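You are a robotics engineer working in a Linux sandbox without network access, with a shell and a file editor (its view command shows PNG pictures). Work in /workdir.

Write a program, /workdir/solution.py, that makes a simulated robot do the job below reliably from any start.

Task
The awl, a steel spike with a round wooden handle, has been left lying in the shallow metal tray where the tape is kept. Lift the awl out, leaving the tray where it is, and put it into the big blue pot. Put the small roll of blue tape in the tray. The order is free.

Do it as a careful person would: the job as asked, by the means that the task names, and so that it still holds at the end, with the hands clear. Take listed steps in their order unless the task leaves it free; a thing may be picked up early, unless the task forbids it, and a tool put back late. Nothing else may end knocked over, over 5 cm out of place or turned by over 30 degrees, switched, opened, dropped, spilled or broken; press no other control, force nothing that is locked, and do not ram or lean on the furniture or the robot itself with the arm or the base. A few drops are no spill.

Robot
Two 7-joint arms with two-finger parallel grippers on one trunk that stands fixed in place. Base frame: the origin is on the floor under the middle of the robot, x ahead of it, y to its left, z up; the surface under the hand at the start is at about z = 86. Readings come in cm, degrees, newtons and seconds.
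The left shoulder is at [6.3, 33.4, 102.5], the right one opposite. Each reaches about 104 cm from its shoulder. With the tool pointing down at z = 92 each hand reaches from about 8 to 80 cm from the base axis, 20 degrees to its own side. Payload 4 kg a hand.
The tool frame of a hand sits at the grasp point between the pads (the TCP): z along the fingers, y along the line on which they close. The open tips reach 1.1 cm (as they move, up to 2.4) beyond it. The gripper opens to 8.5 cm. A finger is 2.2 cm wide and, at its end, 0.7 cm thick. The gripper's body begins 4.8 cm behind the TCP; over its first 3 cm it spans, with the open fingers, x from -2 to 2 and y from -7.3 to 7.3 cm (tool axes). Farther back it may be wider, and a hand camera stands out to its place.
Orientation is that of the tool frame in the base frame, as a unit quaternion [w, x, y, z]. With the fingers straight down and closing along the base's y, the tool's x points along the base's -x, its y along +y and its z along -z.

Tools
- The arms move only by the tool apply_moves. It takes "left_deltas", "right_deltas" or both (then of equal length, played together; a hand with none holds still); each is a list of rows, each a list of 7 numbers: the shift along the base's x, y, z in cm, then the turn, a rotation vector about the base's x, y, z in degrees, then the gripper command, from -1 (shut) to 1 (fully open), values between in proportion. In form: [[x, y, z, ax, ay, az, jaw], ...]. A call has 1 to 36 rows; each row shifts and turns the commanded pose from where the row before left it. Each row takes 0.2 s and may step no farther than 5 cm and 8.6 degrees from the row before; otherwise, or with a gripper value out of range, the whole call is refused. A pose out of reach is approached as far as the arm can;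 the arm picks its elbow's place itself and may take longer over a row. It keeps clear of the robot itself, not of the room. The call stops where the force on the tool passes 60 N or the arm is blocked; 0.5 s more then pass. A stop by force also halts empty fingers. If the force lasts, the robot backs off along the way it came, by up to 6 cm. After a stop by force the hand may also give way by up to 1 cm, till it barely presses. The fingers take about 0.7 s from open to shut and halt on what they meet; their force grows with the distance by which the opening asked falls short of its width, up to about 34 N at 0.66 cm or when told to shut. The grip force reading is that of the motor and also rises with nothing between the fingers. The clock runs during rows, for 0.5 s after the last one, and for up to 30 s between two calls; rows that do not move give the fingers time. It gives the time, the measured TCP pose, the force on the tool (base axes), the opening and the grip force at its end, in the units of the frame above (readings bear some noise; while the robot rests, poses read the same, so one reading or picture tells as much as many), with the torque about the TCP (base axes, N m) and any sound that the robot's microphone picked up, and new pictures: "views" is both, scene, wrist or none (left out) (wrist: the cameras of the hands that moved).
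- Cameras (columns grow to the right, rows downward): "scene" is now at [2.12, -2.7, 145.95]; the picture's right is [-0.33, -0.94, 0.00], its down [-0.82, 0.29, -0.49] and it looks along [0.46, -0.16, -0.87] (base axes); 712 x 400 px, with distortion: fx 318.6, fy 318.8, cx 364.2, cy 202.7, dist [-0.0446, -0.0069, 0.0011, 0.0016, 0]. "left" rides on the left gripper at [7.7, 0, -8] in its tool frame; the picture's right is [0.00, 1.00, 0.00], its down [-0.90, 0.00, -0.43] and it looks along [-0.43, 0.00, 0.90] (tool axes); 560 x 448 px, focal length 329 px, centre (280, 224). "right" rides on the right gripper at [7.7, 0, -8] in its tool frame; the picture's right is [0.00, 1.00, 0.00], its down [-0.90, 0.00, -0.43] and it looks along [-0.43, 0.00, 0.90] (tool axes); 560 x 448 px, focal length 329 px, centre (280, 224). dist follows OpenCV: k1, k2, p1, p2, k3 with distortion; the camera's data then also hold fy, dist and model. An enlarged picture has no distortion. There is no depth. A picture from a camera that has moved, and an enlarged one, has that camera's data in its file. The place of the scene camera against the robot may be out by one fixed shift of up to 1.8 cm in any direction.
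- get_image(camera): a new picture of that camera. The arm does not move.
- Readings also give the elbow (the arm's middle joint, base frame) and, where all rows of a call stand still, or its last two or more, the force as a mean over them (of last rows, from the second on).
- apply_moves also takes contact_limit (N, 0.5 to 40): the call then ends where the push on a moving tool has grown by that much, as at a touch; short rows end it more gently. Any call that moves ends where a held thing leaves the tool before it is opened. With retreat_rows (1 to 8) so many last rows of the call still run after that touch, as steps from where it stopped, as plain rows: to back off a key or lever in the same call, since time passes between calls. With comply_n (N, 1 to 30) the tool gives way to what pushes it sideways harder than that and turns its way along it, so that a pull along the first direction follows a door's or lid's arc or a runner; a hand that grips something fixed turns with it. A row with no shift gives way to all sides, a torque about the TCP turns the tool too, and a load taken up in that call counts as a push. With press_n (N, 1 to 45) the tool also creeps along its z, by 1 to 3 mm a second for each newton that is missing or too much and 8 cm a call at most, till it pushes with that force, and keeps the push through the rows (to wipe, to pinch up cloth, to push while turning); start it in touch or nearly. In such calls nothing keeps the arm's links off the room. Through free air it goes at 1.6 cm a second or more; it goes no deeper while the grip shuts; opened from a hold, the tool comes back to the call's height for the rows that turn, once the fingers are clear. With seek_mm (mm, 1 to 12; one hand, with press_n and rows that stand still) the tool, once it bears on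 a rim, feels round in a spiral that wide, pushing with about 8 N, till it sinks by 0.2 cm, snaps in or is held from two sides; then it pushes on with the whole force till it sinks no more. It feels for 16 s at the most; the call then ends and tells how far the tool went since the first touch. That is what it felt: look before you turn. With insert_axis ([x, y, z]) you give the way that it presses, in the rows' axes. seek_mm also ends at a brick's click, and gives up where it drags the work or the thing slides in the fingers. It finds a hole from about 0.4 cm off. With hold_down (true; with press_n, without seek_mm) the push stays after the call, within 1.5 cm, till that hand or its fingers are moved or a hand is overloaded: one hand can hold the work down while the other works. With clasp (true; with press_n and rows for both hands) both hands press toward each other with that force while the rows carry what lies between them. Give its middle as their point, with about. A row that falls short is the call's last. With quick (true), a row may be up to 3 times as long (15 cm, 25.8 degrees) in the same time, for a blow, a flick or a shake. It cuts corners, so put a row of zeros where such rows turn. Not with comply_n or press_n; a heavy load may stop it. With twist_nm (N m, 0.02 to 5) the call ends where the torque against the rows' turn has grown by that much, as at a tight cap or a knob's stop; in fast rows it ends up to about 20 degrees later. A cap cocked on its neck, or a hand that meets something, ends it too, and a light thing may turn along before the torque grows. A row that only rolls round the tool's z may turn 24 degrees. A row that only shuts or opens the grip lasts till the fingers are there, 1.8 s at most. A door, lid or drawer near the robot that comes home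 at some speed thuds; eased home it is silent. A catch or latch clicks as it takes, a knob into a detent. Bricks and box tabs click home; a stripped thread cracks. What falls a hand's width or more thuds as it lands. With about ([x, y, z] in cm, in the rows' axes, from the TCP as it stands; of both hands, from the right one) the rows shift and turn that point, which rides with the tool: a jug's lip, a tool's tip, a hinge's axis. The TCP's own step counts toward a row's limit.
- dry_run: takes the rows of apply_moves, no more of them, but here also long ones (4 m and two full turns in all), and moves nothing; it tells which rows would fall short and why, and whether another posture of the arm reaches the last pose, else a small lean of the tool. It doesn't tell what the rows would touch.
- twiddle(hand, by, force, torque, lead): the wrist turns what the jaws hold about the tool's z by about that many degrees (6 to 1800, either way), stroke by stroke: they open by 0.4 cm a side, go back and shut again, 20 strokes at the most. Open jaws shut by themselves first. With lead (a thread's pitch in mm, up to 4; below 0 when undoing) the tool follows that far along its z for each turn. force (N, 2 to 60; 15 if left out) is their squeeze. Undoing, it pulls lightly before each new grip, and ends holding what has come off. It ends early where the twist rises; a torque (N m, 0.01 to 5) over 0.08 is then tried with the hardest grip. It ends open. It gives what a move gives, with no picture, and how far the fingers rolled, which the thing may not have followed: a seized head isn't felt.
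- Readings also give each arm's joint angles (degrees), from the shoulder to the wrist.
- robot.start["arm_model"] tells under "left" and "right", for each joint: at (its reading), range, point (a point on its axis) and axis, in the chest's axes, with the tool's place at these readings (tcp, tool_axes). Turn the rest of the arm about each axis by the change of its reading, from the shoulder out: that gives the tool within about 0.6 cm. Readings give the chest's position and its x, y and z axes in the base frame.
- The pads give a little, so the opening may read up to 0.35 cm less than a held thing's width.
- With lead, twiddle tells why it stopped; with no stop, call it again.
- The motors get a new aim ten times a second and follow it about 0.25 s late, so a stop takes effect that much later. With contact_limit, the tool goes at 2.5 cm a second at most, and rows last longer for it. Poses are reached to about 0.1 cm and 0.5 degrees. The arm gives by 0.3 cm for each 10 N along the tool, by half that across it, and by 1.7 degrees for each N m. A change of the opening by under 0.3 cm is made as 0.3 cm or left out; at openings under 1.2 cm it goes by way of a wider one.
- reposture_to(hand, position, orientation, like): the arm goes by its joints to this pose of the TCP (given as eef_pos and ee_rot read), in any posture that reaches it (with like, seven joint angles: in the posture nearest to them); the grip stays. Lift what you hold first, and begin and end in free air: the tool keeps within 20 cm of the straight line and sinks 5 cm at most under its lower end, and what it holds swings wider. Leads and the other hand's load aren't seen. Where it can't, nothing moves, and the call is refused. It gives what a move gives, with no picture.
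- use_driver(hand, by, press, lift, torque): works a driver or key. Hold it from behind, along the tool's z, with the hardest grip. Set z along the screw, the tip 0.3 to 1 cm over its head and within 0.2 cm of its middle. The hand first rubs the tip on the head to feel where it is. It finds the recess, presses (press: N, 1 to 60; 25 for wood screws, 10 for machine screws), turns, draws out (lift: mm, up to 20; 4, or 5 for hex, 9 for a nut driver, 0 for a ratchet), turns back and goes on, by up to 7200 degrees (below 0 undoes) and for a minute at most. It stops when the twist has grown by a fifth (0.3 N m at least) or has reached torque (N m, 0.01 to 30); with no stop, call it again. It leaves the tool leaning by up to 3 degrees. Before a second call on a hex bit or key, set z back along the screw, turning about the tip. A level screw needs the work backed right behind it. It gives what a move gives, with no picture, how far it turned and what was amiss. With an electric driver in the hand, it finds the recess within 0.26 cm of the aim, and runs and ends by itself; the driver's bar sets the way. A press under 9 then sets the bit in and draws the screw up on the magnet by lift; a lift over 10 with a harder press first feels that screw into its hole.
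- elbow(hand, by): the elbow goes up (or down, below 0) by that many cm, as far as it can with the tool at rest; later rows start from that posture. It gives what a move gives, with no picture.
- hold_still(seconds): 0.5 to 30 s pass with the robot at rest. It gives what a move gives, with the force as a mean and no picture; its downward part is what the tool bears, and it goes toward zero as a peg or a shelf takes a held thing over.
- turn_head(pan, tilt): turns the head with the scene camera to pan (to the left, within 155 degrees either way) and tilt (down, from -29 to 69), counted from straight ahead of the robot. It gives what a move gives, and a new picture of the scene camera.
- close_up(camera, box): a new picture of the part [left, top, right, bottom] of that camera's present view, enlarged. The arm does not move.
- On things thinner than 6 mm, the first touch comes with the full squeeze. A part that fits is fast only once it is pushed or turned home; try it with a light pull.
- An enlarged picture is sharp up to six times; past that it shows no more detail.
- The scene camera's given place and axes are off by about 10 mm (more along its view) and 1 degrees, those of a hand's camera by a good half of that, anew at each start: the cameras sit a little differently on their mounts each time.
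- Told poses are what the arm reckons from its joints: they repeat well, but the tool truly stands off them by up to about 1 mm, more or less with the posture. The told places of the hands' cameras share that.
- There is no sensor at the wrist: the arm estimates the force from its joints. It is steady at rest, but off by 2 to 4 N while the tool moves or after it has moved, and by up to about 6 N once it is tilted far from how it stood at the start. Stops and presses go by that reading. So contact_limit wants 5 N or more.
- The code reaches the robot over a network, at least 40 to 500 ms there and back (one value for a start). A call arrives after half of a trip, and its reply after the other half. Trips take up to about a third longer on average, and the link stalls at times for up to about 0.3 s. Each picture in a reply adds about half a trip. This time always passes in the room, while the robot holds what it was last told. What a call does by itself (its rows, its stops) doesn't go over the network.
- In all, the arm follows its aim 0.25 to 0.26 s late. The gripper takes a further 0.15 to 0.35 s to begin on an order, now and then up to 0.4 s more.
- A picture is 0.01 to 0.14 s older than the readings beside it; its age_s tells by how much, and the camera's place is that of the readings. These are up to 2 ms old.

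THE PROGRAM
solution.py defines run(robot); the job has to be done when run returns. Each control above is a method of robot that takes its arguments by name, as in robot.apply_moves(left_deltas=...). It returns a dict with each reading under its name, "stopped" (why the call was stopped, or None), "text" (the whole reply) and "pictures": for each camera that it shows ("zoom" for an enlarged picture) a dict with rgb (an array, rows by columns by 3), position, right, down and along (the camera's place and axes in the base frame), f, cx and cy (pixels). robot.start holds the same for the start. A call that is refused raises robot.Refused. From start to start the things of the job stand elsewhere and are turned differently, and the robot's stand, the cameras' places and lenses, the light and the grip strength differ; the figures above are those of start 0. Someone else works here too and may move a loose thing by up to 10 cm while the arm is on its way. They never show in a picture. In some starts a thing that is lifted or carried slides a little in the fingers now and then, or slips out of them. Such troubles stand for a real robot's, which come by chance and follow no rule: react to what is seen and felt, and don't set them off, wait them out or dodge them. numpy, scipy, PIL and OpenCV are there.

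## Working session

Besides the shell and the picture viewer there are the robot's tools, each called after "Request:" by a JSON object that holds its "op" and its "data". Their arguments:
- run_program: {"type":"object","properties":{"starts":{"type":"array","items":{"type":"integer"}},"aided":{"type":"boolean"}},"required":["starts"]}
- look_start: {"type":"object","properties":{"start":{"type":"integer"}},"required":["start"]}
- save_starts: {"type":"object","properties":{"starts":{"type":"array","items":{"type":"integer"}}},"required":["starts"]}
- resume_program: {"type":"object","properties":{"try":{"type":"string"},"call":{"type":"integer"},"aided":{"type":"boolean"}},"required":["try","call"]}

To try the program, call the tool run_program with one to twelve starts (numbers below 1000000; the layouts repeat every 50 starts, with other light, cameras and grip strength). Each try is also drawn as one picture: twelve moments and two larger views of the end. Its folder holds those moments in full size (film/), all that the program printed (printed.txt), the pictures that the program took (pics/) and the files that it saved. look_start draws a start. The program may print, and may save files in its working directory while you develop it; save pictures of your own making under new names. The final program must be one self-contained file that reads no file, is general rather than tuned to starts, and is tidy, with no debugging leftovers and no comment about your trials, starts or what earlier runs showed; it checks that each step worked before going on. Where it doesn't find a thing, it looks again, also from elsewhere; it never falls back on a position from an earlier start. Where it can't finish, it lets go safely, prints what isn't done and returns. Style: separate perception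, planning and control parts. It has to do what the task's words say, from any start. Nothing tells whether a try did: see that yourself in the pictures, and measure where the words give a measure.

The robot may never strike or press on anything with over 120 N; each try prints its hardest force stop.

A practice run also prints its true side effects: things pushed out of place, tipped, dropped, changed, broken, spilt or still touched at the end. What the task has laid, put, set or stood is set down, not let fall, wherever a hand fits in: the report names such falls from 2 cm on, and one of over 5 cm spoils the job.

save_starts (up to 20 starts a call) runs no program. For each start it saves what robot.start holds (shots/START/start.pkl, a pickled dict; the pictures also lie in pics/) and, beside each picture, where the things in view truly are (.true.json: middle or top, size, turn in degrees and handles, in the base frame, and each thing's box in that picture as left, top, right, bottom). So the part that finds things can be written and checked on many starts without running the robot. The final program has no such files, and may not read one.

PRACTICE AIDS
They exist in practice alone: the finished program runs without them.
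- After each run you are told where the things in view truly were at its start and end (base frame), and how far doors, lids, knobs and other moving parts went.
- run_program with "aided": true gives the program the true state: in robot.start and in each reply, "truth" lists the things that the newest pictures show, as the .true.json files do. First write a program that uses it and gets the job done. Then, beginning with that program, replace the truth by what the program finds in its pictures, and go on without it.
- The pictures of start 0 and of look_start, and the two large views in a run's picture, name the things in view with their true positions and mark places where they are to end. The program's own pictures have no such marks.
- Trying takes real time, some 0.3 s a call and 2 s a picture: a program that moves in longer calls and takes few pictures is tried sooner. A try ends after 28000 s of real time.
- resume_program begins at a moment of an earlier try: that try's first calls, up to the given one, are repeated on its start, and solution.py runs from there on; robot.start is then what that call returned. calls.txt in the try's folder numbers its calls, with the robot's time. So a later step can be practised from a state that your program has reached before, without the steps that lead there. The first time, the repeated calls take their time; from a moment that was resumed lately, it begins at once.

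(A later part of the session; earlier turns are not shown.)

Request:
{"op": "run_program", "data": {"starts": [5], "aided": true}}

```text
start 5: the program ran to its end; ended at 102 s after 74 calls; force stops 0; side effects: none; picture: runs/007_start5/film.png
truly, at the start (base frame, cm): awl middle [39.6, -3.0, 88.1], turned -91.0 degrees; slop pot middle [39.8, -33.9, 91.0], turned -161.0 degrees; insulating tape middle [34.9, 12.2, 86.9], turned -165.0 degrees; scrap tray top [39.0, 0.0, 86.4], turned -90.0 degrees; scrap tray middle [39.0, 0.0, 87.1], turned -90.0 degrees; wire brush middle [54.6, -7.0, 87.8], turned -87.0 degrees; mixing cup middle [62.0, -41.0, 89.0], turned -90.0 degrees
truly, at the end (base frame, cm): awl middle [39.6, -33.7, 91.2], turned -93.0 degrees; slop pot middle [39.8, -33.8, 91.0], turned -161.0 degrees; insulating tape middle [39.0, -0.1, 87.3], turned -120.0 degrees; scrap tray top [39.0, 0.0, 86.4], turned -90.0 degrees; foam offcut middle [51.0, 56.0, 86.5], turned -90.0 degrees; foam offcut middle [55.0, 51.9, 86.5], turned -90.0 degrees; foam offcut middle [55.0, 60.0, 86.5], turned -90.0 degrees; stirring stick middle [59.0, -51.0, 86.1], turned -15.0 degrees; mixing cup middle [62.0, -41.0, 89.0], turned -90.0 degrees; left bench drawer middle [45.1, 42.7, 73.9], slid to 0.0 (shut 0.0, open 33.0); right bench drawer middle [45.1, -54.7, 73.9], slid to 0.0 (shut 0.0, open 33.0); water jug middle [62.0, -67.0, 93.2], turned 10.0 degrees; sand pot middle [66.5, 37.5, 89.0], turned -90.0 degrees
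truly, parts that move: left bench drawer slides from 0 (shut) to 330 (open) mm: 0 at the start, 0 to 0 on the way, 0 at the end; middle bench drawer slides from 0 (shut) to 330 (open) mm: 0 at the start, 0 to 0 on the way, 0 at the end; right bench drawer slides from 0 (shut) to 330 (open) mm: 0 at the start, 0 to 0 on the way, 0 at the end
Done: the awl is in the pot and the tape lies in the tray.
```

```bash
cd /workdir && python3 dev/show.py 007_start5
```

```text
1 look left [awl [39.6, -3.0, 88.1] -91.0 11] [pot [39.8, -33.9, 91.0] -161.0 0] [tape [34.9, 12.2, 86.9] -165.0 0] [tray [39.0, 0.0, 87.1] -90.0 0]
2 look right
3 reposture reposture t3.2 l [ 38.  24. 112.] w8.51 F[0 1 1] q[  1  10   0  85 -16  98 129] 
4 look left
5 apply_mov move t7.4 l [ 38.   27.9 109.9] w8.51 F[-2  1  1] q[18  9  5 88  5 94 27] 
6 look left
8 apply_mov park>travel>move t10.2 l [ 30.1  44.  114. ] w8.51 F[-1  0  0] q[ 2 -8 22 96  3 91 70] 
9 reposture reposture t15.2 r [ 38.  -24.1 112. ] w8.51 F[1 0 1] q[  1  10   0  85 -15  97 128] 
10 look right
11 apply_mov move t19.3 r [ 38.  -28.  109.9] w8.51 F[1 1 1] q[18  9  5 88  5 94 27] 
12 look right
14 apply_mov park>travel>move t22.2 r [ 30.1 -43.9 114. ] w8.51 F[0 2 2] q[ 1 -8 21 96  3 91 70] 
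15 look 
       cal 85.97 [1403, 1064, 1211]
16 look scene
       find pot 1 ([39.84, -33.94, 85.97], 'x', [1.0, 0.0, 0.0], 's0.92 v1.00') 0.0s
       find tray 1 ([39.0, -0.04, 85.97], 'x', [0.01, 1.0, 0.0], 's0.83 v1.00') 1.0s
       find tape 1 ([34.9, 12.19, 87.1], 'x', [0.03, 0.0, 1.0], 's1.00 v1.00') 0.0s
       find pot 1 ([39.84, -33.94, 85.97], 'x', [1.0, 0.0, 0.0], 's0.93 v1.00') 0.0s
18 apply_mov search_awl>look_down_at>bring_up>travel>move t31.5 r [ 39.8   0.9 109.1] w8.51 F[0 0 1] q[ 38  24 -12  69   5  88  46] 
19 look right
       find pot 1 None 0.0s
       find awl 1 ([39.61, 1.1, 87.64], 'x', [-0.01, -1.0, 0.07], 's0.94 v1.00') 1.3s
21 apply_mov take>close_in>bring_up>travel>move t35.6 r [ 39.4   1.7 103. ] w8.51 F[0 0 2] q[ 39  25 -11  78   5  78  39] 
22 look scene
23 look right
       find awl 2 ([39.63, 1.14, 87.81], 'x', [-0.02, -1.0, 0.09], 's0.93 v1.00') 0.0s
       find tray 2 ([38.97, 0.04, 85.97], 'x', [0.0, 1.0, 0.0], 's0.84 v1.00') 0.0s
25 apply_mov take>close_in>move t38.4 r [39.5  1.6 92.6] w3.76 F[1 1 2] q[49 40 -7 74 15 82 30] 
26 look scene
27 look right
       find awl 2 ([39.66, 1.18, 87.69], 'x', [-0.02, -0.99, 0.11], 's0.88 v1.00') 0.0s
28 apply_mov take>move t39.9 r [39.5  1.6 92.1] w3.76 F[0 0 2] q[49 40 -7 75 15 81 30] 
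29 apply_mov take>feel_towards t42.1 r [39.5  1.6 89.1] w3.76 F[0 0 2] q[49 42 -7 77 15 76 29] 
30 apply_mov take>set_opening t43.8 r [39.5  1.6 89.2] w2.56 F[0 0 2] q[49 42 -7 77 15 76 29] 
31 apply_mov take>move t45.2 r [39.5  1.6 94. ] w2.56 F[0 0 0] q[48 39 -8 73 15 83 30] 
33 apply_mov set_down>move t50.7 r [ 39.9 -32.  107. ] w2.56 F[0 2 2] q[-26  13   4 100 -34  89 127] 
34 look scene [awl [39.8, -33.8, 102.3] -91.0 53]
35 look right [awl [39.8, -33.7, 102.3] -91.0 53]
       in hand awl ([39.83, -33.71, 102.04], 'shift', [0.68, 0.04, -0.52], 'turn', [0.0, -3.0, -1.0], 's0.76 v0.67')
       find pot 2 ([39.83, -33.94, 85.97], 'x', [1.0, 0.0, 0.0], 's0.92 v0.87') 0.0s
36 apply_mov set_down>lower>move t52.6 r [ 39.8 -32.  107. ] w2.56 F[-1  1  2] q[-27  14   4 100 -36  90 130] 
37 apply_mov set_down>lower>feel_towards t56.4 r [ 39.8 -32.  100.8] w2.56 F[0 1 2] q[-26  19   6 107 -37  82 137] 
38 look scene [awl [39.8, -33.6, 96.0] -90.0 56]
39 look right
       in hand awl ([39.88, -33.53, 95.57], 'shift', [0.15, 0.01, -0.08], 'turn', [0.0, -0.0, 0.0], 's0.85 v0.69')
       find pot 2 ([39.83, -33.86, 85.97], 'x', [1.0, 0.0, 0.0], 's0.91 v0.70') 0.0s
40 apply_mov set_down>lower>move t57.9 r [ 39.7 -32.  100.8] w2.56 F[0 1 2] q[-26  18   6 108 -37  81 137] 
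41 apply_mov set_down>lower>feel_towards t60.3 r [ 39.8 -31.9  97.5] w2.56 F[1 1 2] q[-26  22   5 110 -38  77 141] 
42 apply_mov set_down>release>set_opening t62.0 r [ 39.8 -31.9  97.5] w3.59 F[1 1 2] q[-26  22   5 110 -38  77 141] 
43 apply_mov set_down>move t63.2 r [ 39.8 -34.   99.7] w3.59 F[0 1 1] q[-28  21   6 106 -36  82 140] 
44 apply_mov look_down_at>bring_up>travel>rise>move t65.7 r [ 39.9 -33.9 103. ] w3.59 F[ 0 -1  2] q[ -3   6  -1 104   0  70  93] 
46 apply_mov look_down_at>bring_up>travel>move t67.9 r [ 39.8 -33.9 109. ] w8.51 F[1 0 1] q[-1  3  1 95  0 82 50] 
47 look right [awl [39.6, -33.7, 91.2] -93.0 46] [pot [39.8, -33.8, 91.0] -161.0 0]
       find pot 1 ([39.88, -33.82, 85.97], 'x', [1.0, 0.0, 0.0], 's1.00 v1.00') 0.0s
49 apply_mov survey>park>travel>move t69.8 r [ 30. -44. 114.] w8.51 F[2 1 1] q[-11  -7  12  96   1  91  73] 
50 look scene
       find pot 1 ([39.83, -33.85, 85.97], 'x', [1.0, 0.0, 0.0], 's0.93 v1.00') 0.0s
       find tray 1 ([38.98, -0.01, 85.97], 'x', [0.0, 1.0, 0.0], 's0.81 v1.00') 0.0s
       find tape 1 ([34.89, 12.21, 87.09], 'x', [0.03, 0.0, 1.0], 's1.00 v1.00') 0.0s
       find awl 1 None 1.4s
52 apply_mov take>close_in>bring_up>travel>move t75.0 l [ 34.9  12.3 102.9] w8.51 F[0 0 0] q[ 24   8 -13 101   2  71  -8] 
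53 look scene
54 look left
       find tape 2 ([34.94, 12.19, 87.01], 'x', [0.02, -0.02, 1.0], 's0.98 v1.00') 0.1s
       find tray 2 ([38.94, -0.02, 85.97], 'x', [0.0, 1.0, 0.0], 's0.87 v1.00') 0.0s
56 apply_mov take>close_in>move t77.9 l [35.  12.2 91.5] w8.51 F[-3  2  1] q[ 24  17 -14 114   5  50   4] 
57 look scene
58 look left
       find tape 2 ([34.91, 12.19, 86.92], 'x', [0.0, 0.0, 1.0], 's1.00 v1.00') 0.1s
59 apply_mov take>move t80.2 l [34.9 12.1 91. ] w8.51 F[-2  1  2] q[ 25  18 -14 114   6  49   4] 
60 apply_mov take>feel_towards t82.4 l [34.9 12.2 88.1] w8.51 F[-1  1  1] q[ 25  20 -13 117   7  43   2] 
61 apply_mov take>set_opening t84.3 l [34.9 12.2 88.1] w6.19 F[-1  1  1] q[ 25  20 -13 117   7  43   2] 
62 apply_mov take>move t85.9 l [34.9 12.2 92.9] w6.19 F[-1  0 -1] q[ 24  16 -14 113   5  52   4] 
64 apply_mov set_down>move t88.8 l [38.9 -0.1 92.7] w6.19 F[-1  2 -1] q[ 42  28  -4  93   3  59 -47] 
65 look scene [tape [38.9, -0.1, 91.6] -121.0 0]
66 look left
       in hand tape ([38.87, -0.1, 91.49], 'shift', [0.09, 0.0, -0.15], 'turn', [0.0, -1.0, 0.0], 's1.00 v0.82')
       find tray 2 ([38.93, -0.04, 85.97], 'x', [-0.0, 1.0, 0.0], 's0.83 v0.51') 0.0s
67 apply_mov set_down>lower>move t90.2 l [39.   0.1 92.8] w6.19 F[-1  2  1] q[ 42  28  -4  93   3  59 -47] 
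68 apply_mov set_down>lower>feel_towards t93.1 l [39.  -0.1 88.5] w6.19 F[-1  0  2] q[ 42  31  -4  96   3  52 -48] 
69 apply_mov set_down>release>set_opening t94.8 l [39.  -0.1 88.5] w7.20 F[0 0 2] q[ 42  31  -4  96   3  52 -48] 
70 apply_mov set_down>move t95.8 l [38.9 -0.1 91.5] w7.20 F[0 0 1] q[ 42  29  -4  94   3  57 -48] 
71 apply_mov survey>park>travel>rise>move t98.0 l [ 38.9  -0.1 103. ] w7.20 F[ 1 -1  0] q[ 42  22  -5  81   2  76 -47] 
73 apply_mov survey>park>travel>move t102.0 l [ 30.1  43.9 114. ] w8.47 F[-1  1  1] q[11 -9 29 96  5 91 68] 
74 look scene [tape [39.0, -0.1, 87.3] -120.0 0]
       find pot 1 ([39.84, -33.87, 85.97], 'x', [1.0, 0.0, 0.0], 's0.93 v1.00') 0.0s
       find tray 1 ([38.98, -0.02, 85.97], 'x', [0.0, 1.0, 0.0], 's0.91 v1.00') 0.0s
       find tape 1 ([39.41, -0.06, 86.84], 'x', [-0.03, -0.0, 1.0], 's0.89 v1.00') 0.0s
       PRINT Done: the awl is in the pot and the tape lies in the tray.
```

View /workdir/runs/007_start5/film.png

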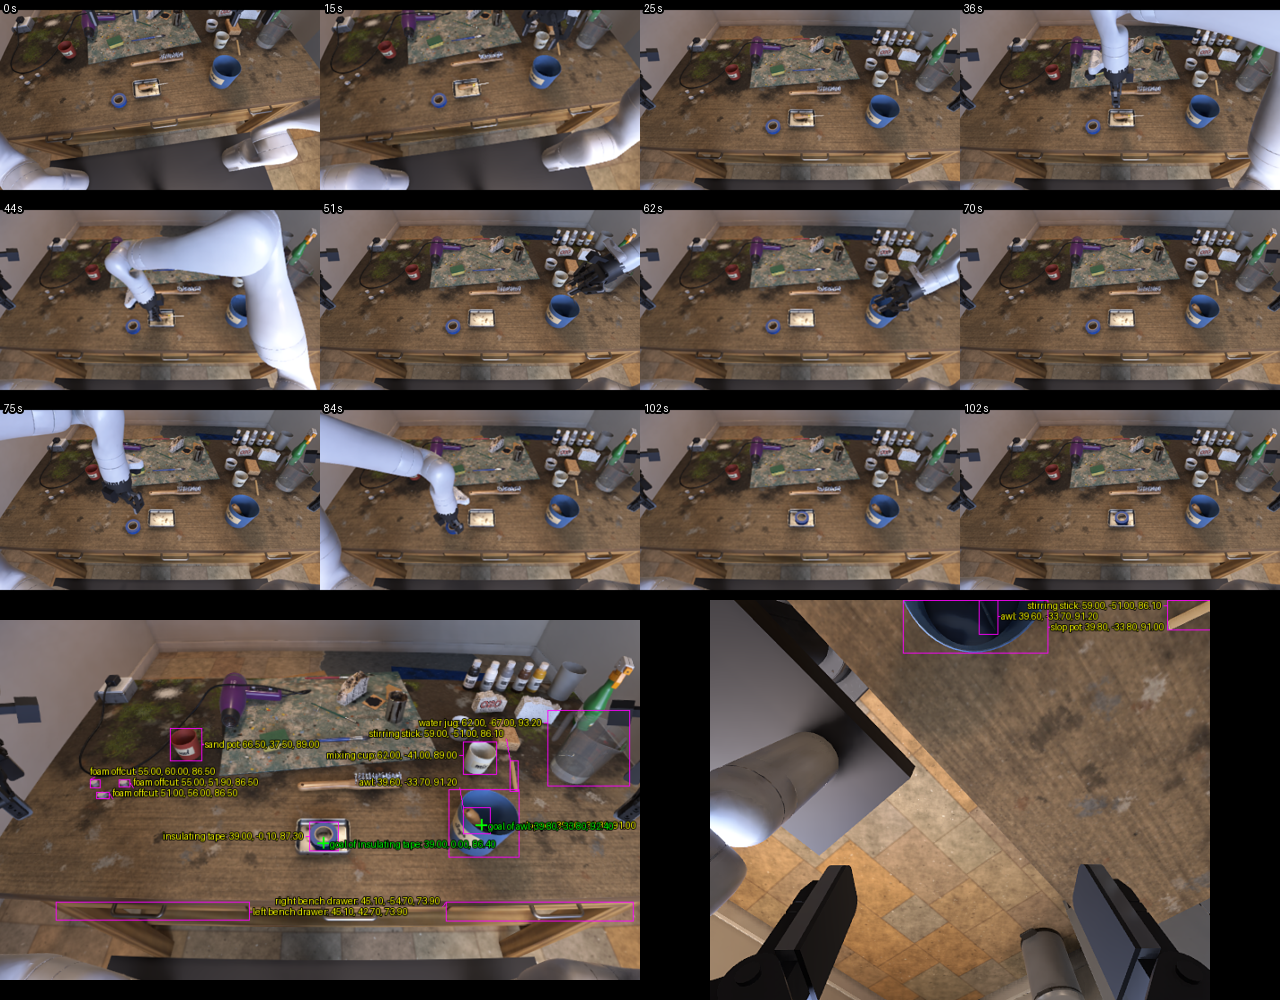

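```bash
cd /workdir && cat dev/build.sh && cat src/a_common.py && cat src/b_perception.py
```

```text
#!/bin/sh
cd /workdir; cat src/[a-e]_*.py "$@" > solution.py; python3 -m py_compile solution.py && rm -rf __pycache__ && wc -l solution.py
"""Lift the awl out of the tray, stand it in the blue pot, and lay the blue tape in the tray.

Parts: geometry and models, perception, planning, control, and the job itself.
Lengths are in cm and angles in degrees, in the robot's base frame unless said otherwise.
"""
from collections import namedtuple
from functools import lru_cache
from itertools import combinations, product

import cv2
import numpy as np
from scipy.optimize import least_squares
from scipy.spatial import ConvexHull
from scipy.spatial.transform import Rotation

# ======================================================================================
# Geometry and models
# ======================================================================================

UP = np.array([0.0, 0.0, 1.0])
TOOL_DOWN = np.diag([-1.0, 1.0, -1.0])
NOMINAL_BENCH_Z = 86.0
WORKSPACE = ((10.0, 78.0), (-66.0, 66.0))

POT_RADIUS, POT_FOOT_RADIUS, POT_HEIGHT, POT_WALL, POT_FLOOR = 5.78, 5.08, 10.0, 0.35, 0.6
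TRAY_HALF, TRAY_CORNER, TRAY_HEIGHT, TRAY_WALL, TRAY_FLOOR = (6.0, 4.25), 1.45, 2.2, 0.3, 0.4
TAPE_RADIUS, TAPE_CORE_RADIUS, TAPE_HEIGHT = 3.1, 2.05, 1.9
# The awl's frame sits where its handle is gripped; x runs along the awl to the point.
AWL_POINT, AWL_FERRULE, AWL_BUTT, AWL_RADIUS = 10.8, 4.9, -2.6, 1.3
AWL_HANDLE = ((AWL_FERRULE, 0.7), (3.8, 0.7), (0.25, AWL_RADIUS), (-1.8, 1.19), (AWL_BUTT, 0.6))
FULL_OPENING = 8.5


def unit(v):
    return np.asarray(v, float) / np.linalg.norm(v)


def wrap(angle):
    return (angle + 180.0) % 360.0 - 180.0


def azimuth(v):
    return float(np.degrees(np.arctan2(v[1], v[0])))


def heading(angle):
    return np.array([np.cos(np.radians(angle)), np.sin(np.radians(angle)), 0.0])


def angle_between(a, b):
    return float(np.degrees(np.arctan2(np.linalg.norm(np.cross(a, b)), np.dot(a, b))))


def turn(rotation_vector):
    return Rotation.from_rotvec(rotation_vector, degrees=True).as_matrix()


def turn_vector(matrix):
    return Rotation.from_matrix(matrix).as_rotvec(degrees=True)


def swing(a, b):
    """The shortest rotation vector that takes direction a to direction b."""
    axis = np.cross(a, b)
    return axis / max(np.linalg.norm(axis), 1e-9) * angle_between(a, b)


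def flat_distance(a, b):
    return float(np.linalg.norm((a - b)[:2]))


class Pose(namedtuple("Pose", "p R")):
    """A place p and a rotation matrix R."""

    def apply(self, points):
        return np.asarray(points, float) @ self.R.T + self.p

    def local(self, points):
        return (np.asarray(points, float) - self.p) @ self.R

    def then(self, inner):
        return Pose(self.apply(inner.p), self.R @ inner.R)

    def inverse(self):
        return Pose(-self.p @ self.R, self.R.T)

    def shifted(self, shift):
        return Pose(self.p + shift, self.R)


def upright(x, y, z, yaw=0.0):
    return Pose(np.array([x, y, z], float), turn(yaw * UP))


def awl_pose(grip_point, yaw, rise):
    """The awl with its point towards azimuth yaw and raised by the angle rise."""
    return Pose(np.asarray(grip_point, float), turn(yaw * UP) @ turn([0.0, -rise, 0.0]))


def pointing_down(point, yaw):
    """The tool with its fingers straight down; its camera lies on the side opposite to azimuth yaw."""
    return Pose(np.asarray(point, float), turn(yaw * UP) @ TOOL_DOWN)


def lean_and_yaw(tool):
    """Split the tool's orientation into a yaw about the vertical and, after it, a lean (a rotation vector)."""
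    lean = swing(-UP, tool.R[:, 2])
    return lean, azimuth(-(turn(-lean) @ tool.R)[:, 0])


def ring(radius, z, count=72):
    a = np.linspace(0.0, 2.0 * np.pi, count, endpoint=False)
    return np.column_stack([radius * np.cos(a), radius * np.sin(a), np.full(count, z)])


def tray_ring(grow=0.0):
    points = ring(TRAY_CORNER + grow, TRAY_HEIGHT - 0.1, 40) @ turn(4.5 * UP).T
    points[:, :2] += np.sign(points[:, :2]) * (np.array(TRAY_HALF) - TRAY_CORNER)
    return points


def densely(loop, spacing=0.3):
    """Points all along a closed polygon."""
    return np.vstack([np.linspace(a, b, int(np.linalg.norm(b - a) / spacing) + 1, endpoint=False)
                      for a, b in zip(loop, np.roll(loop, -1, axis=0))])


POT_POINTS = np.vstack([ring(POT_RADIUS, POT_HEIGHT), ring(POT_FOOT_RADIUS, 0.1)])
TAPE_POINTS = np.vstack([ring(TAPE_RADIUS, z * TAPE_HEIGHT) for z in (-0.5, 0.5)])
HANDLE_POINTS = np.vstack([ring(r, x, 36)[:, [2, 0, 1]] for x, r in AWL_HANDLE])
SPIKE_POINTS = np.outer(np.linspace(AWL_FERRULE + 0.4, AWL_POINT, 16), [1.0, 0.0, 0.0])
SURFACES = {
    "pot": np.vstack([ring(r - inset, z) for r, z in np.linspace((POT_FOOT_RADIUS, 0.0), (POT_RADIUS, POT_HEIGHT), 9)
                      for inset in (0.0, POT_WALL)]),
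    "tray": np.vstack([densely(tray_ring(grow)) * [1.0, 1.0, share]
                       for grow, share in ((0.0, 1.05), (-TRAY_WALL, 1.05), (0.0, 0.5), (-TRAY_WALL - 0.15, 0.5))]),
    "tape": np.vstack([TAPE_POINTS, TAPE_POINTS * [0.65, 0.65, 1.0]]),
    "awl": np.vstack([HANDLE_POINTS[::2], SPIKE_POINTS]),
}


def handle_radius(x):
    return float(np.interp(x, *zip(*AWL_HANDLE[::-1])))


def finger_reach(opening):
    """How far the finger tips stand out beyond the grasp point."""
    return float(np.interp(opening, [0.0, 2.6, 3.6, 6.2, 7.3, 8.5], [2.4, 2.3, 2.25, 1.8, 1.45, 1.05]))


@lru_cache(maxsize=64)
def hand_parts(opening):
    """The hand as ten convex solids in the tool frame, eight corners each; the first six are the fingers."""
    def solid(*ends):
        return np.array([(x, y, z) for z, xs, ys in ends for x in xs for y in ys])

    def block(zs, xs, ys):
        return solid((zs[0], xs, ys), (zs[1], xs, ys))

    w, tip = opening / 2.0, finger_reach(opening)
    finger = [block((tip, tip - 0.6), (-1.1, 1.1), (w, w + 0.7)),
              block((tip - 0.6, tip - 4.2), (-1.1, 1.1), (w, w + 1.3)),
              solid((tip - 4.2, (-1.4, 1.4), (w, w + 3.0)), (-7.8, (-2.0, 2.0), (0.6, 6.3 + 0.24 * w)))]
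    body = [block((-4.7, -8.0), (-2.0, 2.0), (-4.4, 4.4)), block((-8.0, -34.0), (-5.5, 3.8), (-3.9, 3.9)),
            block((-8.0, -12.5), (3.8, 9.8), (-1.5, 1.5)), block((-12.5, -18.0), (3.8, 8.0), (-4.7, 4.7))]
    return np.array(finger + [part * [1.0, -1.0, 1.0] for part in finger] + body)


# ======================================================================================
# Perception
# ======================================================================================

MAP_SCALE = 5.0  # pixels per cm in top-down maps
Contour = namedtuple("Contour", "points normals image contrast is_line")
Edges = namedtuple("Edges", "view contour search pixels found seen")
Fit = namedtuple("Fit", "pose support seen")  # seen: the share of the outline in view; support: of that, on edges


class Camera:
    """What has been learnt of one camera: the error of its mount and the bench's colour in it."""

    def __init__(self, doubt):
        self.spread = doubt * np.array([0.4, 0.4, 0.5, 0.7, 0.7, 0.7])
        self.mount = np.zeros(6)
        self.bench_colour = None


class View:
    """One picture with its geometry and its colour maps; screens are the robot's parts that block the view."""

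    def __init__(self, picture, camera, bench_z, screens):
        self.camera = camera
        axes = np.column_stack([picture["right"], picture["down"], picture["along"]])
        self.told = Pose(np.array(picture["position"], float), Rotation.from_matrix(axes).as_matrix())
        self.focal = np.array([picture["f"], picture.get("fy", picture["f"])])
        self.centre = np.array([picture["cx"], picture["cy"]]) - 0.5
        self.distortion = np.array(picture.get("dist", np.zeros(5)), float)
        self.rgb = cv2.GaussianBlur(np.asarray(picture["rgb"], np.float32), (0, 0), 0.7)
        self.clear = np.zeros(self.rgb.shape[:2], np.float32)
        self.clear[3:-3, 3:-3] = 1.0
        for corners in screens:
            self.hide(corners)
        if camera.bench_colour is None:
            grid = TopView(WORKSPACE, bench_z)
            colours = grid.read(self, self.rgb)[grid.read(self, self.clear) > 0.99]
            warmth = colours[:, 0] - colours[:, 2]
            camera.bench_colour = np.median(colours[warmth >= np.percentile(warmth, 60)], axis=0)
        red, green, blue = np.moveaxis(self.rgb / camera.bench_colour.astype(np.float32), 2, 0)
        self.blueness = np.log((blue + 0.06) / (red + 0.06))  # 0 on the bench, 0.5 on steel, 1.4 on blue
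        self.blue = (self.blueness > 0.9) & (green > 1.2 * red)
        self.steeliness = np.where(self.blue, np.float32(0.3), np.clip(self.blueness, -0.1, 0.8))
        self.lightness = np.log((red + green + blue) / 3.0 + 0.1)
        self.slopes = np.hypot(*np.gradient(cv2.GaussianBlur(self.lightness, (0, 0), 1.5)))
        self.woodiness = np.minimum(1.2 * red - 0.7 * blue - 0.5, 0.55) - np.minimum(self.blueness, 0.9)

    @property
    def eye(self):
        return self.told.then(Pose(self.camera.mount[:3], turn(self.camera.mount[3:])))

    def project(self, points):
        local = self.eye.local(points)
        xy = np.clip(local[..., :2] / np.maximum(local[..., 2:], 1e-3), -1.8, 1.8)
        if self.distortion.any():
            k1, k2, p1, p2, k3 = self.distortion
            x, y, r2 = xy[..., 0], xy[..., 1], np.minimum((xy ** 2).sum(-1), 2.5)
            xy = xy * (1 + r2 * (k1 + r2 * (k2 + r2 * k3)))[..., None] + np.stack(
                [2 * p1 * x * y + p2 * (r2 + 2 * x * x), p1 * (r2 + 2 * y * y) + 2 * p2 * x * y], -1)
        return xy * self.focal + self.centre

    def at_height(self, pixels, z):
        """Where the rays of these pixels meet the level z."""
        xy = (np.asarray(pixels, float).reshape(-1, 2) - self.centre) / self.focal
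        if self.distortion.any():
            xy = cv2.undistortPoints(xy[:, None], np.eye(3), self.distortion)[:, 0]
        eye = self.eye
        rays = np.column_stack([xy, np.ones(len(xy))]) @ eye.R.T
        return eye.p + rays * ((z - eye.p[2]) / np.minimum(rays[:, 2:], -1e-3))

    def region(self, points, margin=0):
        """The mask of the pixels that a convex thing covers."""
        mask = np.zeros(self.clear.shape, np.uint8)
        hull = cv2.convexHull(np.round(self.project(points)).astype(np.int32))
        cv2.fillConvexPoly(mask, hull, 1)
        if margin:
            cv2.polylines(mask, [hull], True, 1, 2 * margin)
        return mask > 0

    def hide(self, points):
        """Mark what lies behind a convex thing as not to be seen."""
        self.clear[self.region(points, 4)] = 0.0

    def faces(self, point):
        x, y, depth = self.eye.local(point)
        return depth > 4.0 and bool(np.all(np.abs([x, y]) < depth * self.centre / self.focal + 4.0))

    def scale_at(self, point):
        return self.focal[0] / np.linalg.norm(point - self.eye.p)


def sample(image, pixels):
    return cv2.remap(image, pixels.astype(np.float32), None, cv2.INTER_LINEAR)


class TopView:
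    """A level grid over the bench; rows run along x and columns along y."""

    def __init__(self, bounds, z):
        xs, ys = (np.arange(low, high, 1.0 / MAP_SCALE) for low, high in bounds)
        self.points = np.stack([*np.meshgrid(xs, ys, indexing="ij"), np.full((len(xs), len(ys)), z)], -1)

    def read(self, view, image):
        blur = 0.4 * view.scale_at(np.array([*view.eye.p[:2], self.points[0, 0, 2]])) / MAP_SCALE
        return sample(cv2.GaussianBlur(image, (0, 0), blur), view.project(self.points))


def around(point, reach):
    return (point[0] - reach, point[0] + reach), (point[1] - reach, point[1] + reach)


def in_workspace(point):
    return all(low <= value <= high for value, (low, high) in zip(point, WORKSPACE))


# ---- Calibration of the hand cameras on the grain of the bench ------------------------

def bench_matches(views, bench_z, search):
    """Pixels that show the same spot of bare bench in two views, for each pair of views."""
    grid, half, step = TopView(WORKSPACE, bench_z), 11, 10
    reach = int(search * MAP_SCALE)
    maps = []
    for view in views:
        grey = np.log(grid.read(view, view.rgb.sum(2)) + 20.0)
        bare = grid.read(view, view.clear * (view.blueness < 0.45)) > 0.9
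        usable = cv2.erode(bare.astype(np.uint8), np.ones((2 * half + 5,) * 2, np.uint8)) > 0
        maps.append((cv2.GaussianBlur(grey, (0, 0), 0.8) - cv2.GaussianBlur(grey, (0, 0), 4.0), usable))
    matches, edge = [], half + reach
    for i, j in combinations(range(len(views)), 2):
        (first, usable_first), (second, usable_second) = maps[i], maps[j]
        here, there = [], []
        for r, c in np.argwhere((usable_first & usable_second)[edge:-edge:step, edge:-edge:step]) * step + edge:
            score = cv2.matchTemplate(second[r - edge:r + edge + 1, c - edge:c + edge + 1],
                                      first[r - half:r + half + 1, c - half:c + half + 1], cv2.TM_CCOEFF_NORMED)
            a, b = np.unravel_index(score.argmax(), score.shape)
            if score[a, b] > 0.65 and 0 < min(a, b) and max(a, b) < 2 * reach:
                shift = [a - reach + peak_offset(*score[a - 1:a + 2, b]), b - reach + peak_offset(*score[a, b - 1:b + 2])]
                here.append(grid.points[r, c])
                there.append(grid.points[r, c] + np.array([*shift, 0.0]) / MAP_SCALE)
        if here:
            matches.append((views[i], views[i].project(here), views[j], views[j].project(there)))
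    return matches


def peak_offset(before, top, after):
    return np.clip(0.5 * (before - after) / np.minimum(before - 2.0 * top + after, -1e-6), -0.5, 0.5)


def calibrate(views):
    """Correct the cameras' mounts so that their views of the bench agree.

    Gives the bench's height and, for each camera, how many spots agree with another view.
    """
    cameras = list(dict.fromkeys(view.camera for view in views))
    spread = np.concatenate([camera.spread for camera in cameras] + [[0.15]])
    values = np.zeros(len(spread))

    def gaps(values):
        for k, camera in enumerate(cameras):
            camera.mount = values[6 * k:6 * k + 6].copy()
        z = NOMINAL_BENCH_Z + values[-1]
        return [(a.at_height(pa, z) - b.at_height(pb, z))[:, :2] for a, pa, b, pb in matches]

    for search, tolerance in ((5.0, 0.5), (1.0, 0.1)):
        matches = bench_matches(views, NOMINAL_BENCH_Z + values[-1], search)
        values = least_squares(lambda v: np.concatenate([gap.ravel() / tolerance for gap in gaps(v)] + [v / spread]),
                               values, loss="cauchy", x_scale=spread).x
    agreeing = dict.fromkeys(cameras, 0)
    for gap, (a, _, b, _) in zip(gaps(values), matches):
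        for camera in {a.camera, b.camera}:
            agreeing[camera] += int((np.linalg.norm(gap, axis=1) < 0.15).sum())
    return NOMINAL_BENCH_Z + values[-1], agreeing


# ---- Fitting a thing's outline to the edges in a picture --------------------------------

def outline(view, pose, points, count=80):
    """Evenly spaced points of a convex thing's outline (in its own frame), with their outward normals."""
    pixels = view.project(pose.apply(points))
    order = cv2.convexHull(pixels.astype(np.float32), returnPoints=False)[:, 0]
    order = np.append(order, order[0])
    sides = np.diff(pixels[order], axis=0)
    lengths = np.maximum(np.linalg.norm(sides, axis=1), 1e-6)
    ends = np.cumsum(lengths)
    along = (np.arange(count) + 0.5) / count * ends[-1]
    k = np.searchsorted(ends, along)
    share = ((ends[k] - along) / lengths[k])[:, None]
    normals = sides[k][:, ::-1] * [1.0, -1.0] / lengths[k, None]
    return share * points[order[k]] + (1.0 - share) * points[order[k + 1]], normals


def find_edges(view, pose, contour, reach):
    """Search across a contour for the fall in its image or, if it is a line, for the ridge."""
    pixels = view.project(pose.apply(contour.points))
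    scale = min(view.scale_at(pose.p), 60.0)
    search, gap = max(3, round(reach * scale)), 2 + int((0.12 if contour.is_line else 0.05) * scale)
    offsets = np.arange(-search - gap - 1, search + gap + 2)
    tracks = pixels[:, None] + offsets[:, None] * contour.normals[:, None]
    values, clear = sample(contour.image, tracks), sample(view.clear, tracks) > 0.99
    inner, middle, outer = values[:, :-2 * gap], values[:, gap:-gap], values[:, 2 * gap:]
    strength = middle - np.maximum(inner, outer) if contour.is_line else inner - outer
    clear = clear[:, :-2 * gap] & clear[:, 2 * gap:]
    offsets = offsets[gap:-gap]
    peaks = (strength[:, 1:-1] >= strength[:, :-2]) & (strength[:, 1:-1] >= strength[:, 2:]) & clear[:, 1:-1]
    merit = peaks * np.minimum(strength[:, 1:-1], 4.0 * contour.contrast) / (1.0 + (offsets[1:-1] / search) ** 2)
    rows, best = np.arange(len(pixels)), merit.argmax(1) + 1
    shift = offsets[best] + peak_offset(*(strength[rows, best + k] for k in (-1, 0, 1)))
    found = (merit.max(1) > 0) & (strength[rows, best] > contour.contrast)
    return Edges(view, contour, search, pixels + shift[:, None] * contour.normals, found, clear[:, search + 1])


def fit_outline(views, contours_of, place, spread, reach):
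    """Refine the pose place(0) until its contours lie on edges in all the views that show it.

    spread is how far each of place's arguments is expected to go, reach how far off (cm) the edges may be.
    """
    spread = np.array(spread, float)
    values = np.zeros(len(spread))
    views = [view for view in views if view.faces(place(values).p)]
    if not views:
        return Fit(place(values), 0.0, 0.0)

    def misses(values):
        pose = place(values)
        return np.concatenate([((e.view.project(pose.apply(e.contour.points)) - e.pixels) * e.contour.normals).sum(1)
                               for e in edges])

    def per_point(value_of):
        return np.concatenate([np.broadcast_to(value_of(e), len(e.pixels)) for e in edges])

    for share in (1.0, 0.7, 0.45, 0.25, 0.12, 0.0):
        pose = place(values)
        edges = [find_edges(view, pose, contour, share * reach) for view in views for contour in contours_of(view, pose)]
        found, search = per_point(lambda e: e.found), per_point(lambda e: e.search)
        for _ in range(3):
            miss = misses(values)
            slopes = np.column_stack([(misses(values + step) - miss) / 0.01 for step in 0.01 * np.diag(spread)])
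            weight = 0.25 * found / (1.0 + (miss / (0.3 * search)) ** 2)
            values = values - spread * np.linalg.solve(slopes.T @ (weight[:, None] * slopes) + np.eye(len(spread)),
                                                       slopes.T @ (weight * miss) + values / spread)
    seen = per_point(lambda e: e.seen)
    agree = found & seen & (np.abs(misses(values)) < per_point(lambda e: 1.2 + 0.06 * e.view.scale_at(pose.p)))
    best_seen = max(seen[per_point(lambda e: e.view is view)].mean() for view in views)
    return Fit(place(values), agree.sum() / max(seen.sum(), 1), best_seen)


def best_fit(fits, support, seen):
    fits = [fit for fit in fits if fit.support >= support and fit.seen >= seen and in_workspace(fit.pose.p)]
    return max(fits, key=lambda fit: fit.support * fit.seen ** 0.25, default=None)


def box(x0, x1, y0, y1):
    return np.array([(x0, y0), (x1, y0), (x1, y1), (x0, y1)])


def sweep(grid, layers, yaws, count):
    """The best few (point, yaw, score) for a pattern on a top view.

    Each layer is (map, plus, minus, full): the map's mean over the polygon plus should exceed that over
    the rest of the polygon minus by full. The layers' scores are multiplied.
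    """
    size = int(12.0 * MAP_SCALE)

    def cover(polygon, yaw):
        corners = (np.array(polygon) @ turn(yaw * UP)[:2, :2].T)[:, ::-1] * MAP_SCALE + size
        kernel = np.zeros((2 * size + 1,) * 2, np.uint8)
        return cv2.fillPoly(kernel, [np.round(corners * 16).astype(np.int32)], 1, shift=4) > 0

    scores = np.ones((len(yaws), *grid.points.shape[:2]), np.float32)
    for (k, yaw), (image, plus, minus, full) in product(enumerate(yaws), layers):
        inside = cover(plus, yaw)
        outside = cover(minus, yaw) & ~inside
        kernel = (inside / inside.sum() - outside / outside.sum()).astype(np.float32)
        scores[k] *= np.maximum(cv2.filter2D(image, -1, kernel) / full, 0.02)
    top, hits = scores.max(0), []
    for _ in range(count):
        r, c = np.unravel_index(top.argmax(), top.shape)
        hits.append((grid.points[r, c], yaws[scores[:, r, c].argmax()], float(top[r, c])))
        top[np.linalg.norm(grid.points - grid.points[r, c], axis=2) < 2.5] = 0.0
    return hits


# ---- The four things ---------------------------------------------------------------------

def blue_patches(views, height, least_area, most_area):
    """The middles of the blue patches whose size (cm^2) suits a thing at this height."""
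    middles = []
    for view in views:
        mask = cv2.morphologyEx((view.blue & (view.clear > 0)).astype(np.uint8), cv2.MORPH_OPEN, np.ones((2, 2)))
        for border in cv2.findContours(mask, cv2.RETR_EXTERNAL, cv2.CHAIN_APPROX_SIMPLE)[0]:
            moments = cv2.moments(cv2.convexHull(border))
            if moments["m00"] > 30:
                middle = view.at_height(np.array([moments["m10"], moments["m01"]]) / moments["m00"], height)[0]
                if in_workspace(middle) and least_area < moments["m00"] / view.scale_at(middle) ** 2 < most_area:
                    middles.append((view, middle))
    return middles


def is_blue(views, points, share):
    masks = [(view, view.region(points) & (view.clear > 0)) for view in views if view.faces(points.mean(0))]
    return sum(view.blue[mask].sum() for view, mask in masks) > share * sum(mask.sum() for _, mask in masks)


def pot_contours(view, pose):
    return [Contour(*outline(view, pose, POT_POINTS, 120), view.blueness, 0.25, False)]


def find_pot(views, bench_z, expected):
    guesses = [middle for _, middle in blue_patches(views, bench_z + 0.6 * POT_HEIGHT, 25.0, 600.0)]
    fits = [fit_outline(views, pot_contours, lambda v: upright(*(guess[:2] + v), bench_z), (3.0, 3.0), 3.0)
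            for guess in guesses + ([expected.p] if expected else [])]
    return best_fit([fit for fit in fits if is_blue(views, fit.pose.apply(POT_POINTS), 0.5)], 0.6, 0.25)


def wood_in_pot(view, pot):
    """The area (cm^2) of wood that shows in the pot's mouth."""
    mouth = pot.apply(ring(POT_RADIUS - 0.6, POT_HEIGHT))
    if not view.faces(mouth.mean(0)):
        return 0.0
    wood = view.region(mouth) & (view.clear > 0) & (view.blueness < 0.35)
    return wood.sum() / view.scale_at(mouth.mean(0)) ** 2


def tape_contours(view, pose):
    facing = 1.0 if pose.local(view.eye.p)[2] > 0 else -1.0
    core = ring(TAPE_CORE_RADIUS, facing * TAPE_HEIGHT / 2.0)
    return [Contour(*outline(view, pose, TAPE_POINTS), view.blueness, 0.3, False),
            Contour(*outline(view, pose, core, 50), -view.blueness, 0.3, False)]


def refit_tape(views, pose, spread, reach):
    """The tape's pose near the given one; spread is three shifts and two tilts in its own frame."""
    fit = fit_outline(views, tape_contours, lambda v: pose.then(Pose(v[:3], turn([v[3], v[4], 0.0]))), spread, reach)
    return fit if is_blue(views, fit.pose.apply(TAPE_POINTS), 0.35) else fit._replace(support=0.0)


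def find_tape(views, bench_z, expected):
    """The tape lying flat or, failing that, leaning on something or standing on its edge."""
    patches = blue_patches(views, bench_z + TAPE_HEIGHT / 2.0, 8.0, 110.0)
    guesses = [upright(*middle) for _, middle in patches] + ([expected] if expected else [])
    fits = [refit_tape(views, guess, (2.0, 2.0, 0.4, 4.0, 4.0), 1.5) for guess in guesses]
    if not best_fit(fits, 0.8, 0.45):
        for (view, middle), tilt, side in product(patches, (30.0, 85.0), range(0, 360, 60)):
            centre = view.at_height(view.project(middle), bench_z + 1.0 + 2.2 * np.sin(np.radians(tilt)))[0]
            fits.append(refit_tape(views, Pose(centre, turn(tilt * heading(side))), (2, 2, 1, 15, 15), 1.2))
    return best_fit(fits, 0.7, 0.45)


def tray_contours(view, pose):
    """The rim as a light line, and as the border of the steel where it hides the outer wall."""
    points, normals = outline(view, pose, tray_ring(), 100)
    wall = ((view.project(pose.apply(points * [0.96, 0.95, 0.0])) - view.project(pose.apply(points))) * normals).sum(1)
    bare = wall <= max(2.0, wall.min())
    return [Contour(points[bare], normals[bare], view.steeliness, 0.1, False),
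            Contour(*outline(view, pose, tray_ring(-0.12), 70), view.lightness, 0.06, True)]


def tray_candidates(view, bench_z, bounds):
    grid = TopView(bounds, bench_z + TRAY_HEIGHT)
    steel = grid.read(view, np.minimum(view.steeliness, 0.45) * view.clear)
    a, b = TRAY_HALF
    sides = [(box(1 - a, a - 1, b - 0.6, b), box(1 - a, a - 1, b + 0.8, b + 1.6)),
             (box(a - 0.6, a, 1 - b, b - 1), box(a + 0.8, a + 1.6, 1 - b, b - 1))]
    layers = [(steel, sign * inner, sign * outer, 0.3) for inner, outer in sides for sign in (1, -1)]
    hits = sweep(grid, layers, np.arange(0.0, 180.0, 7.5), 3)
    return [upright(*point[:2], bench_z, yaw) for point, yaw, score in hits if score > 0.02]


def find_tray(views, bench_z, expected):
    def refit(pose):
        return fit_outline(views, tray_contours, lambda v: pose.then(upright(v[0], v[1], 0.0, v[2])), (1, 1, 5), 0.5)

    near = expected and best_fit([refit(expected)], 0.62, 0.4)
    bounds = around(expected.p, 22.0) if expected else WORKSPACE
    return near or best_fit([refit(pose) for view in views for pose in tray_candidates(view, bench_z, bounds)], 0.55, 0.5)


def awl_contours(view, pose):
    along = np.diff(view.project(pose.apply(SPIKE_POINTS[[0, -1]])), axis=0)[0] + 1e-6
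    across = np.tile(unit([along[1], -along[0]]), (len(SPIKE_POINTS), 1))
    return [Contour(*outline(view, pose, HANDLE_POINTS, 70), view.woodiness, 0.15, False),
            Contour(SPIKE_POINTS, across, -np.abs(view.blueness - 0.55), 0.06, True)]


def refit_awl(views, pose, spread, reach):
    """The awl's pose near the given one; spread is three shifts in its own frame, then yaw and rise."""
    return fit_outline(views, awl_contours, lambda v: pose.then(awl_pose(v[:3], v[3], v[4])), spread, reach)


def awl_candidates(view, bench_z, bounds):
    """Places that look like a wooden handle with a steel spike."""
    grid = TopView(bounds, bench_z + AWL_RADIUS + 0.3)
    handle = [(x, r) for x, r in AWL_HANDLE] + [(x, -r) for x, r in AWL_HANDLE[::-1]]
    wood = grid.read(view, np.clip(view.woodiness, -0.3, 0.8) * view.clear)
    steel = grid.read(view, np.clip(view.blueness, -0.2, 0.7) * view.clear)
    ridge = cv2.dilate(cv2.morphologyEx(steel, cv2.MORPH_TOPHAT, np.ones((5, 5))), np.ones((3, 3)))
    spike = (AWL_FERRULE + 1.0, AWL_POINT - 0.5)
    layers = [(wood, handle, box(AWL_BUTT - 1.0, AWL_FERRULE + 1.5, -2.0, 2.0), 0.5),
              (ridge, box(*spike, -0.25, 0.25), box(*spike, -1.4, 1.4), 0.1)]
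    hits = sweep(grid, layers, np.arange(0.0, 360.0, 6.0), 3)
    return [awl_pose(point, yaw, 2.0) for point, yaw, score in hits if score > 0.15]


def find_awl(views, bench_z, expected):
    """The awl lying in the tray or on the bench."""
    def refit(pose):
        return refit_awl(views, pose, (1.0, 1.0, 0.4, 6.0, 8.0), 0.6)

    near = expected and best_fit([refit(expected)], 0.75, 0.6)
    return near or best_fit([refit(pose) for view in views for pose in awl_candidates(view, bench_z, WORKSPACE)], 0.6, 0.6)


def roughness(views, points):
    """How strong the edges are at these points of the bench: low where it is bare."""
    values = [0.0]
    for view in views:
        if view.faces(points.mean(0)):
            scale, pixels = view.scale_at(points.mean(0)), view.project(points)[None]
            seen = sample(view.clear, pixels) > 0.99
            slopes = sample(view.slopes, pixels) * scale
            values.append(float(np.mean(slopes * seen)))
    return max(values)


def find_in_hand(views, name, expected):
    """The pose of a held thing, which may have slid or pivoted between the pads."""
    if name == "awl":
        def refit(pose):
            return refit_awl(views, pose, (1.0, 0.15, 0.6, 1.5, 10.0), 0.6)
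    else:
        def refit(pose):
            return refit_tape(views, pose, (1.0, 0.15, 0.6, 2.0, 10.0), 0.8)
    return best_fit([refit(expected)], 0.75, 0.4) or best_fit(
        [refit(expected.then(Pose(np.array([slide, 0.0, 0.0]), turn([0.0, pivot, 0.0]))))
         for slide, pivot in product((-1.2, 0.0, 1.2), (-30.0, -15.0, 0.0, 15.0, 30.0))], 0.55, 0.4)


class World:
    """Where the things of the job were last seen."""

    FINDERS = {"pot": find_pot, "tray": find_tray, "tape": find_tape, "awl": find_awl}

    def __init__(self, bench_z):
        self.bench_z = bench_z
        self.poses = dict.fromkeys(self.FINDERS)

    def observe(self, name, views):
        fit = self.FINDERS[name](views, self.bench_z, self.poses[name])
        if fit:
            self.poses[name] = fit.pose
        return fit is not None

    def sees_awl_in_pot(self, views):
        return self.observe("pot", views) and max(wood_in_pot(view, self.poses["pot"]) for view in views) > 2.0

    def over_tray(self, points, grow=0.0):
        return np.all(np.abs(self.poses["tray"].local(points)[..., :2]) < np.array(TRAY_HALF) + grow, axis=-1)

    def tape_lies_in_tray(self):
        tape = self.poses["tape"]
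        flat = abs(tape.R[2, 2]) > np.cos(np.radians(10.0))
        return bool(flat and self.over_tray(tape.p, 0.3 - TAPE_RADIUS)
                    and tape.p[2] < self.bench_z + TRAY_FLOOR + TAPE_HEIGHT / 2.0 + 0.7)
```

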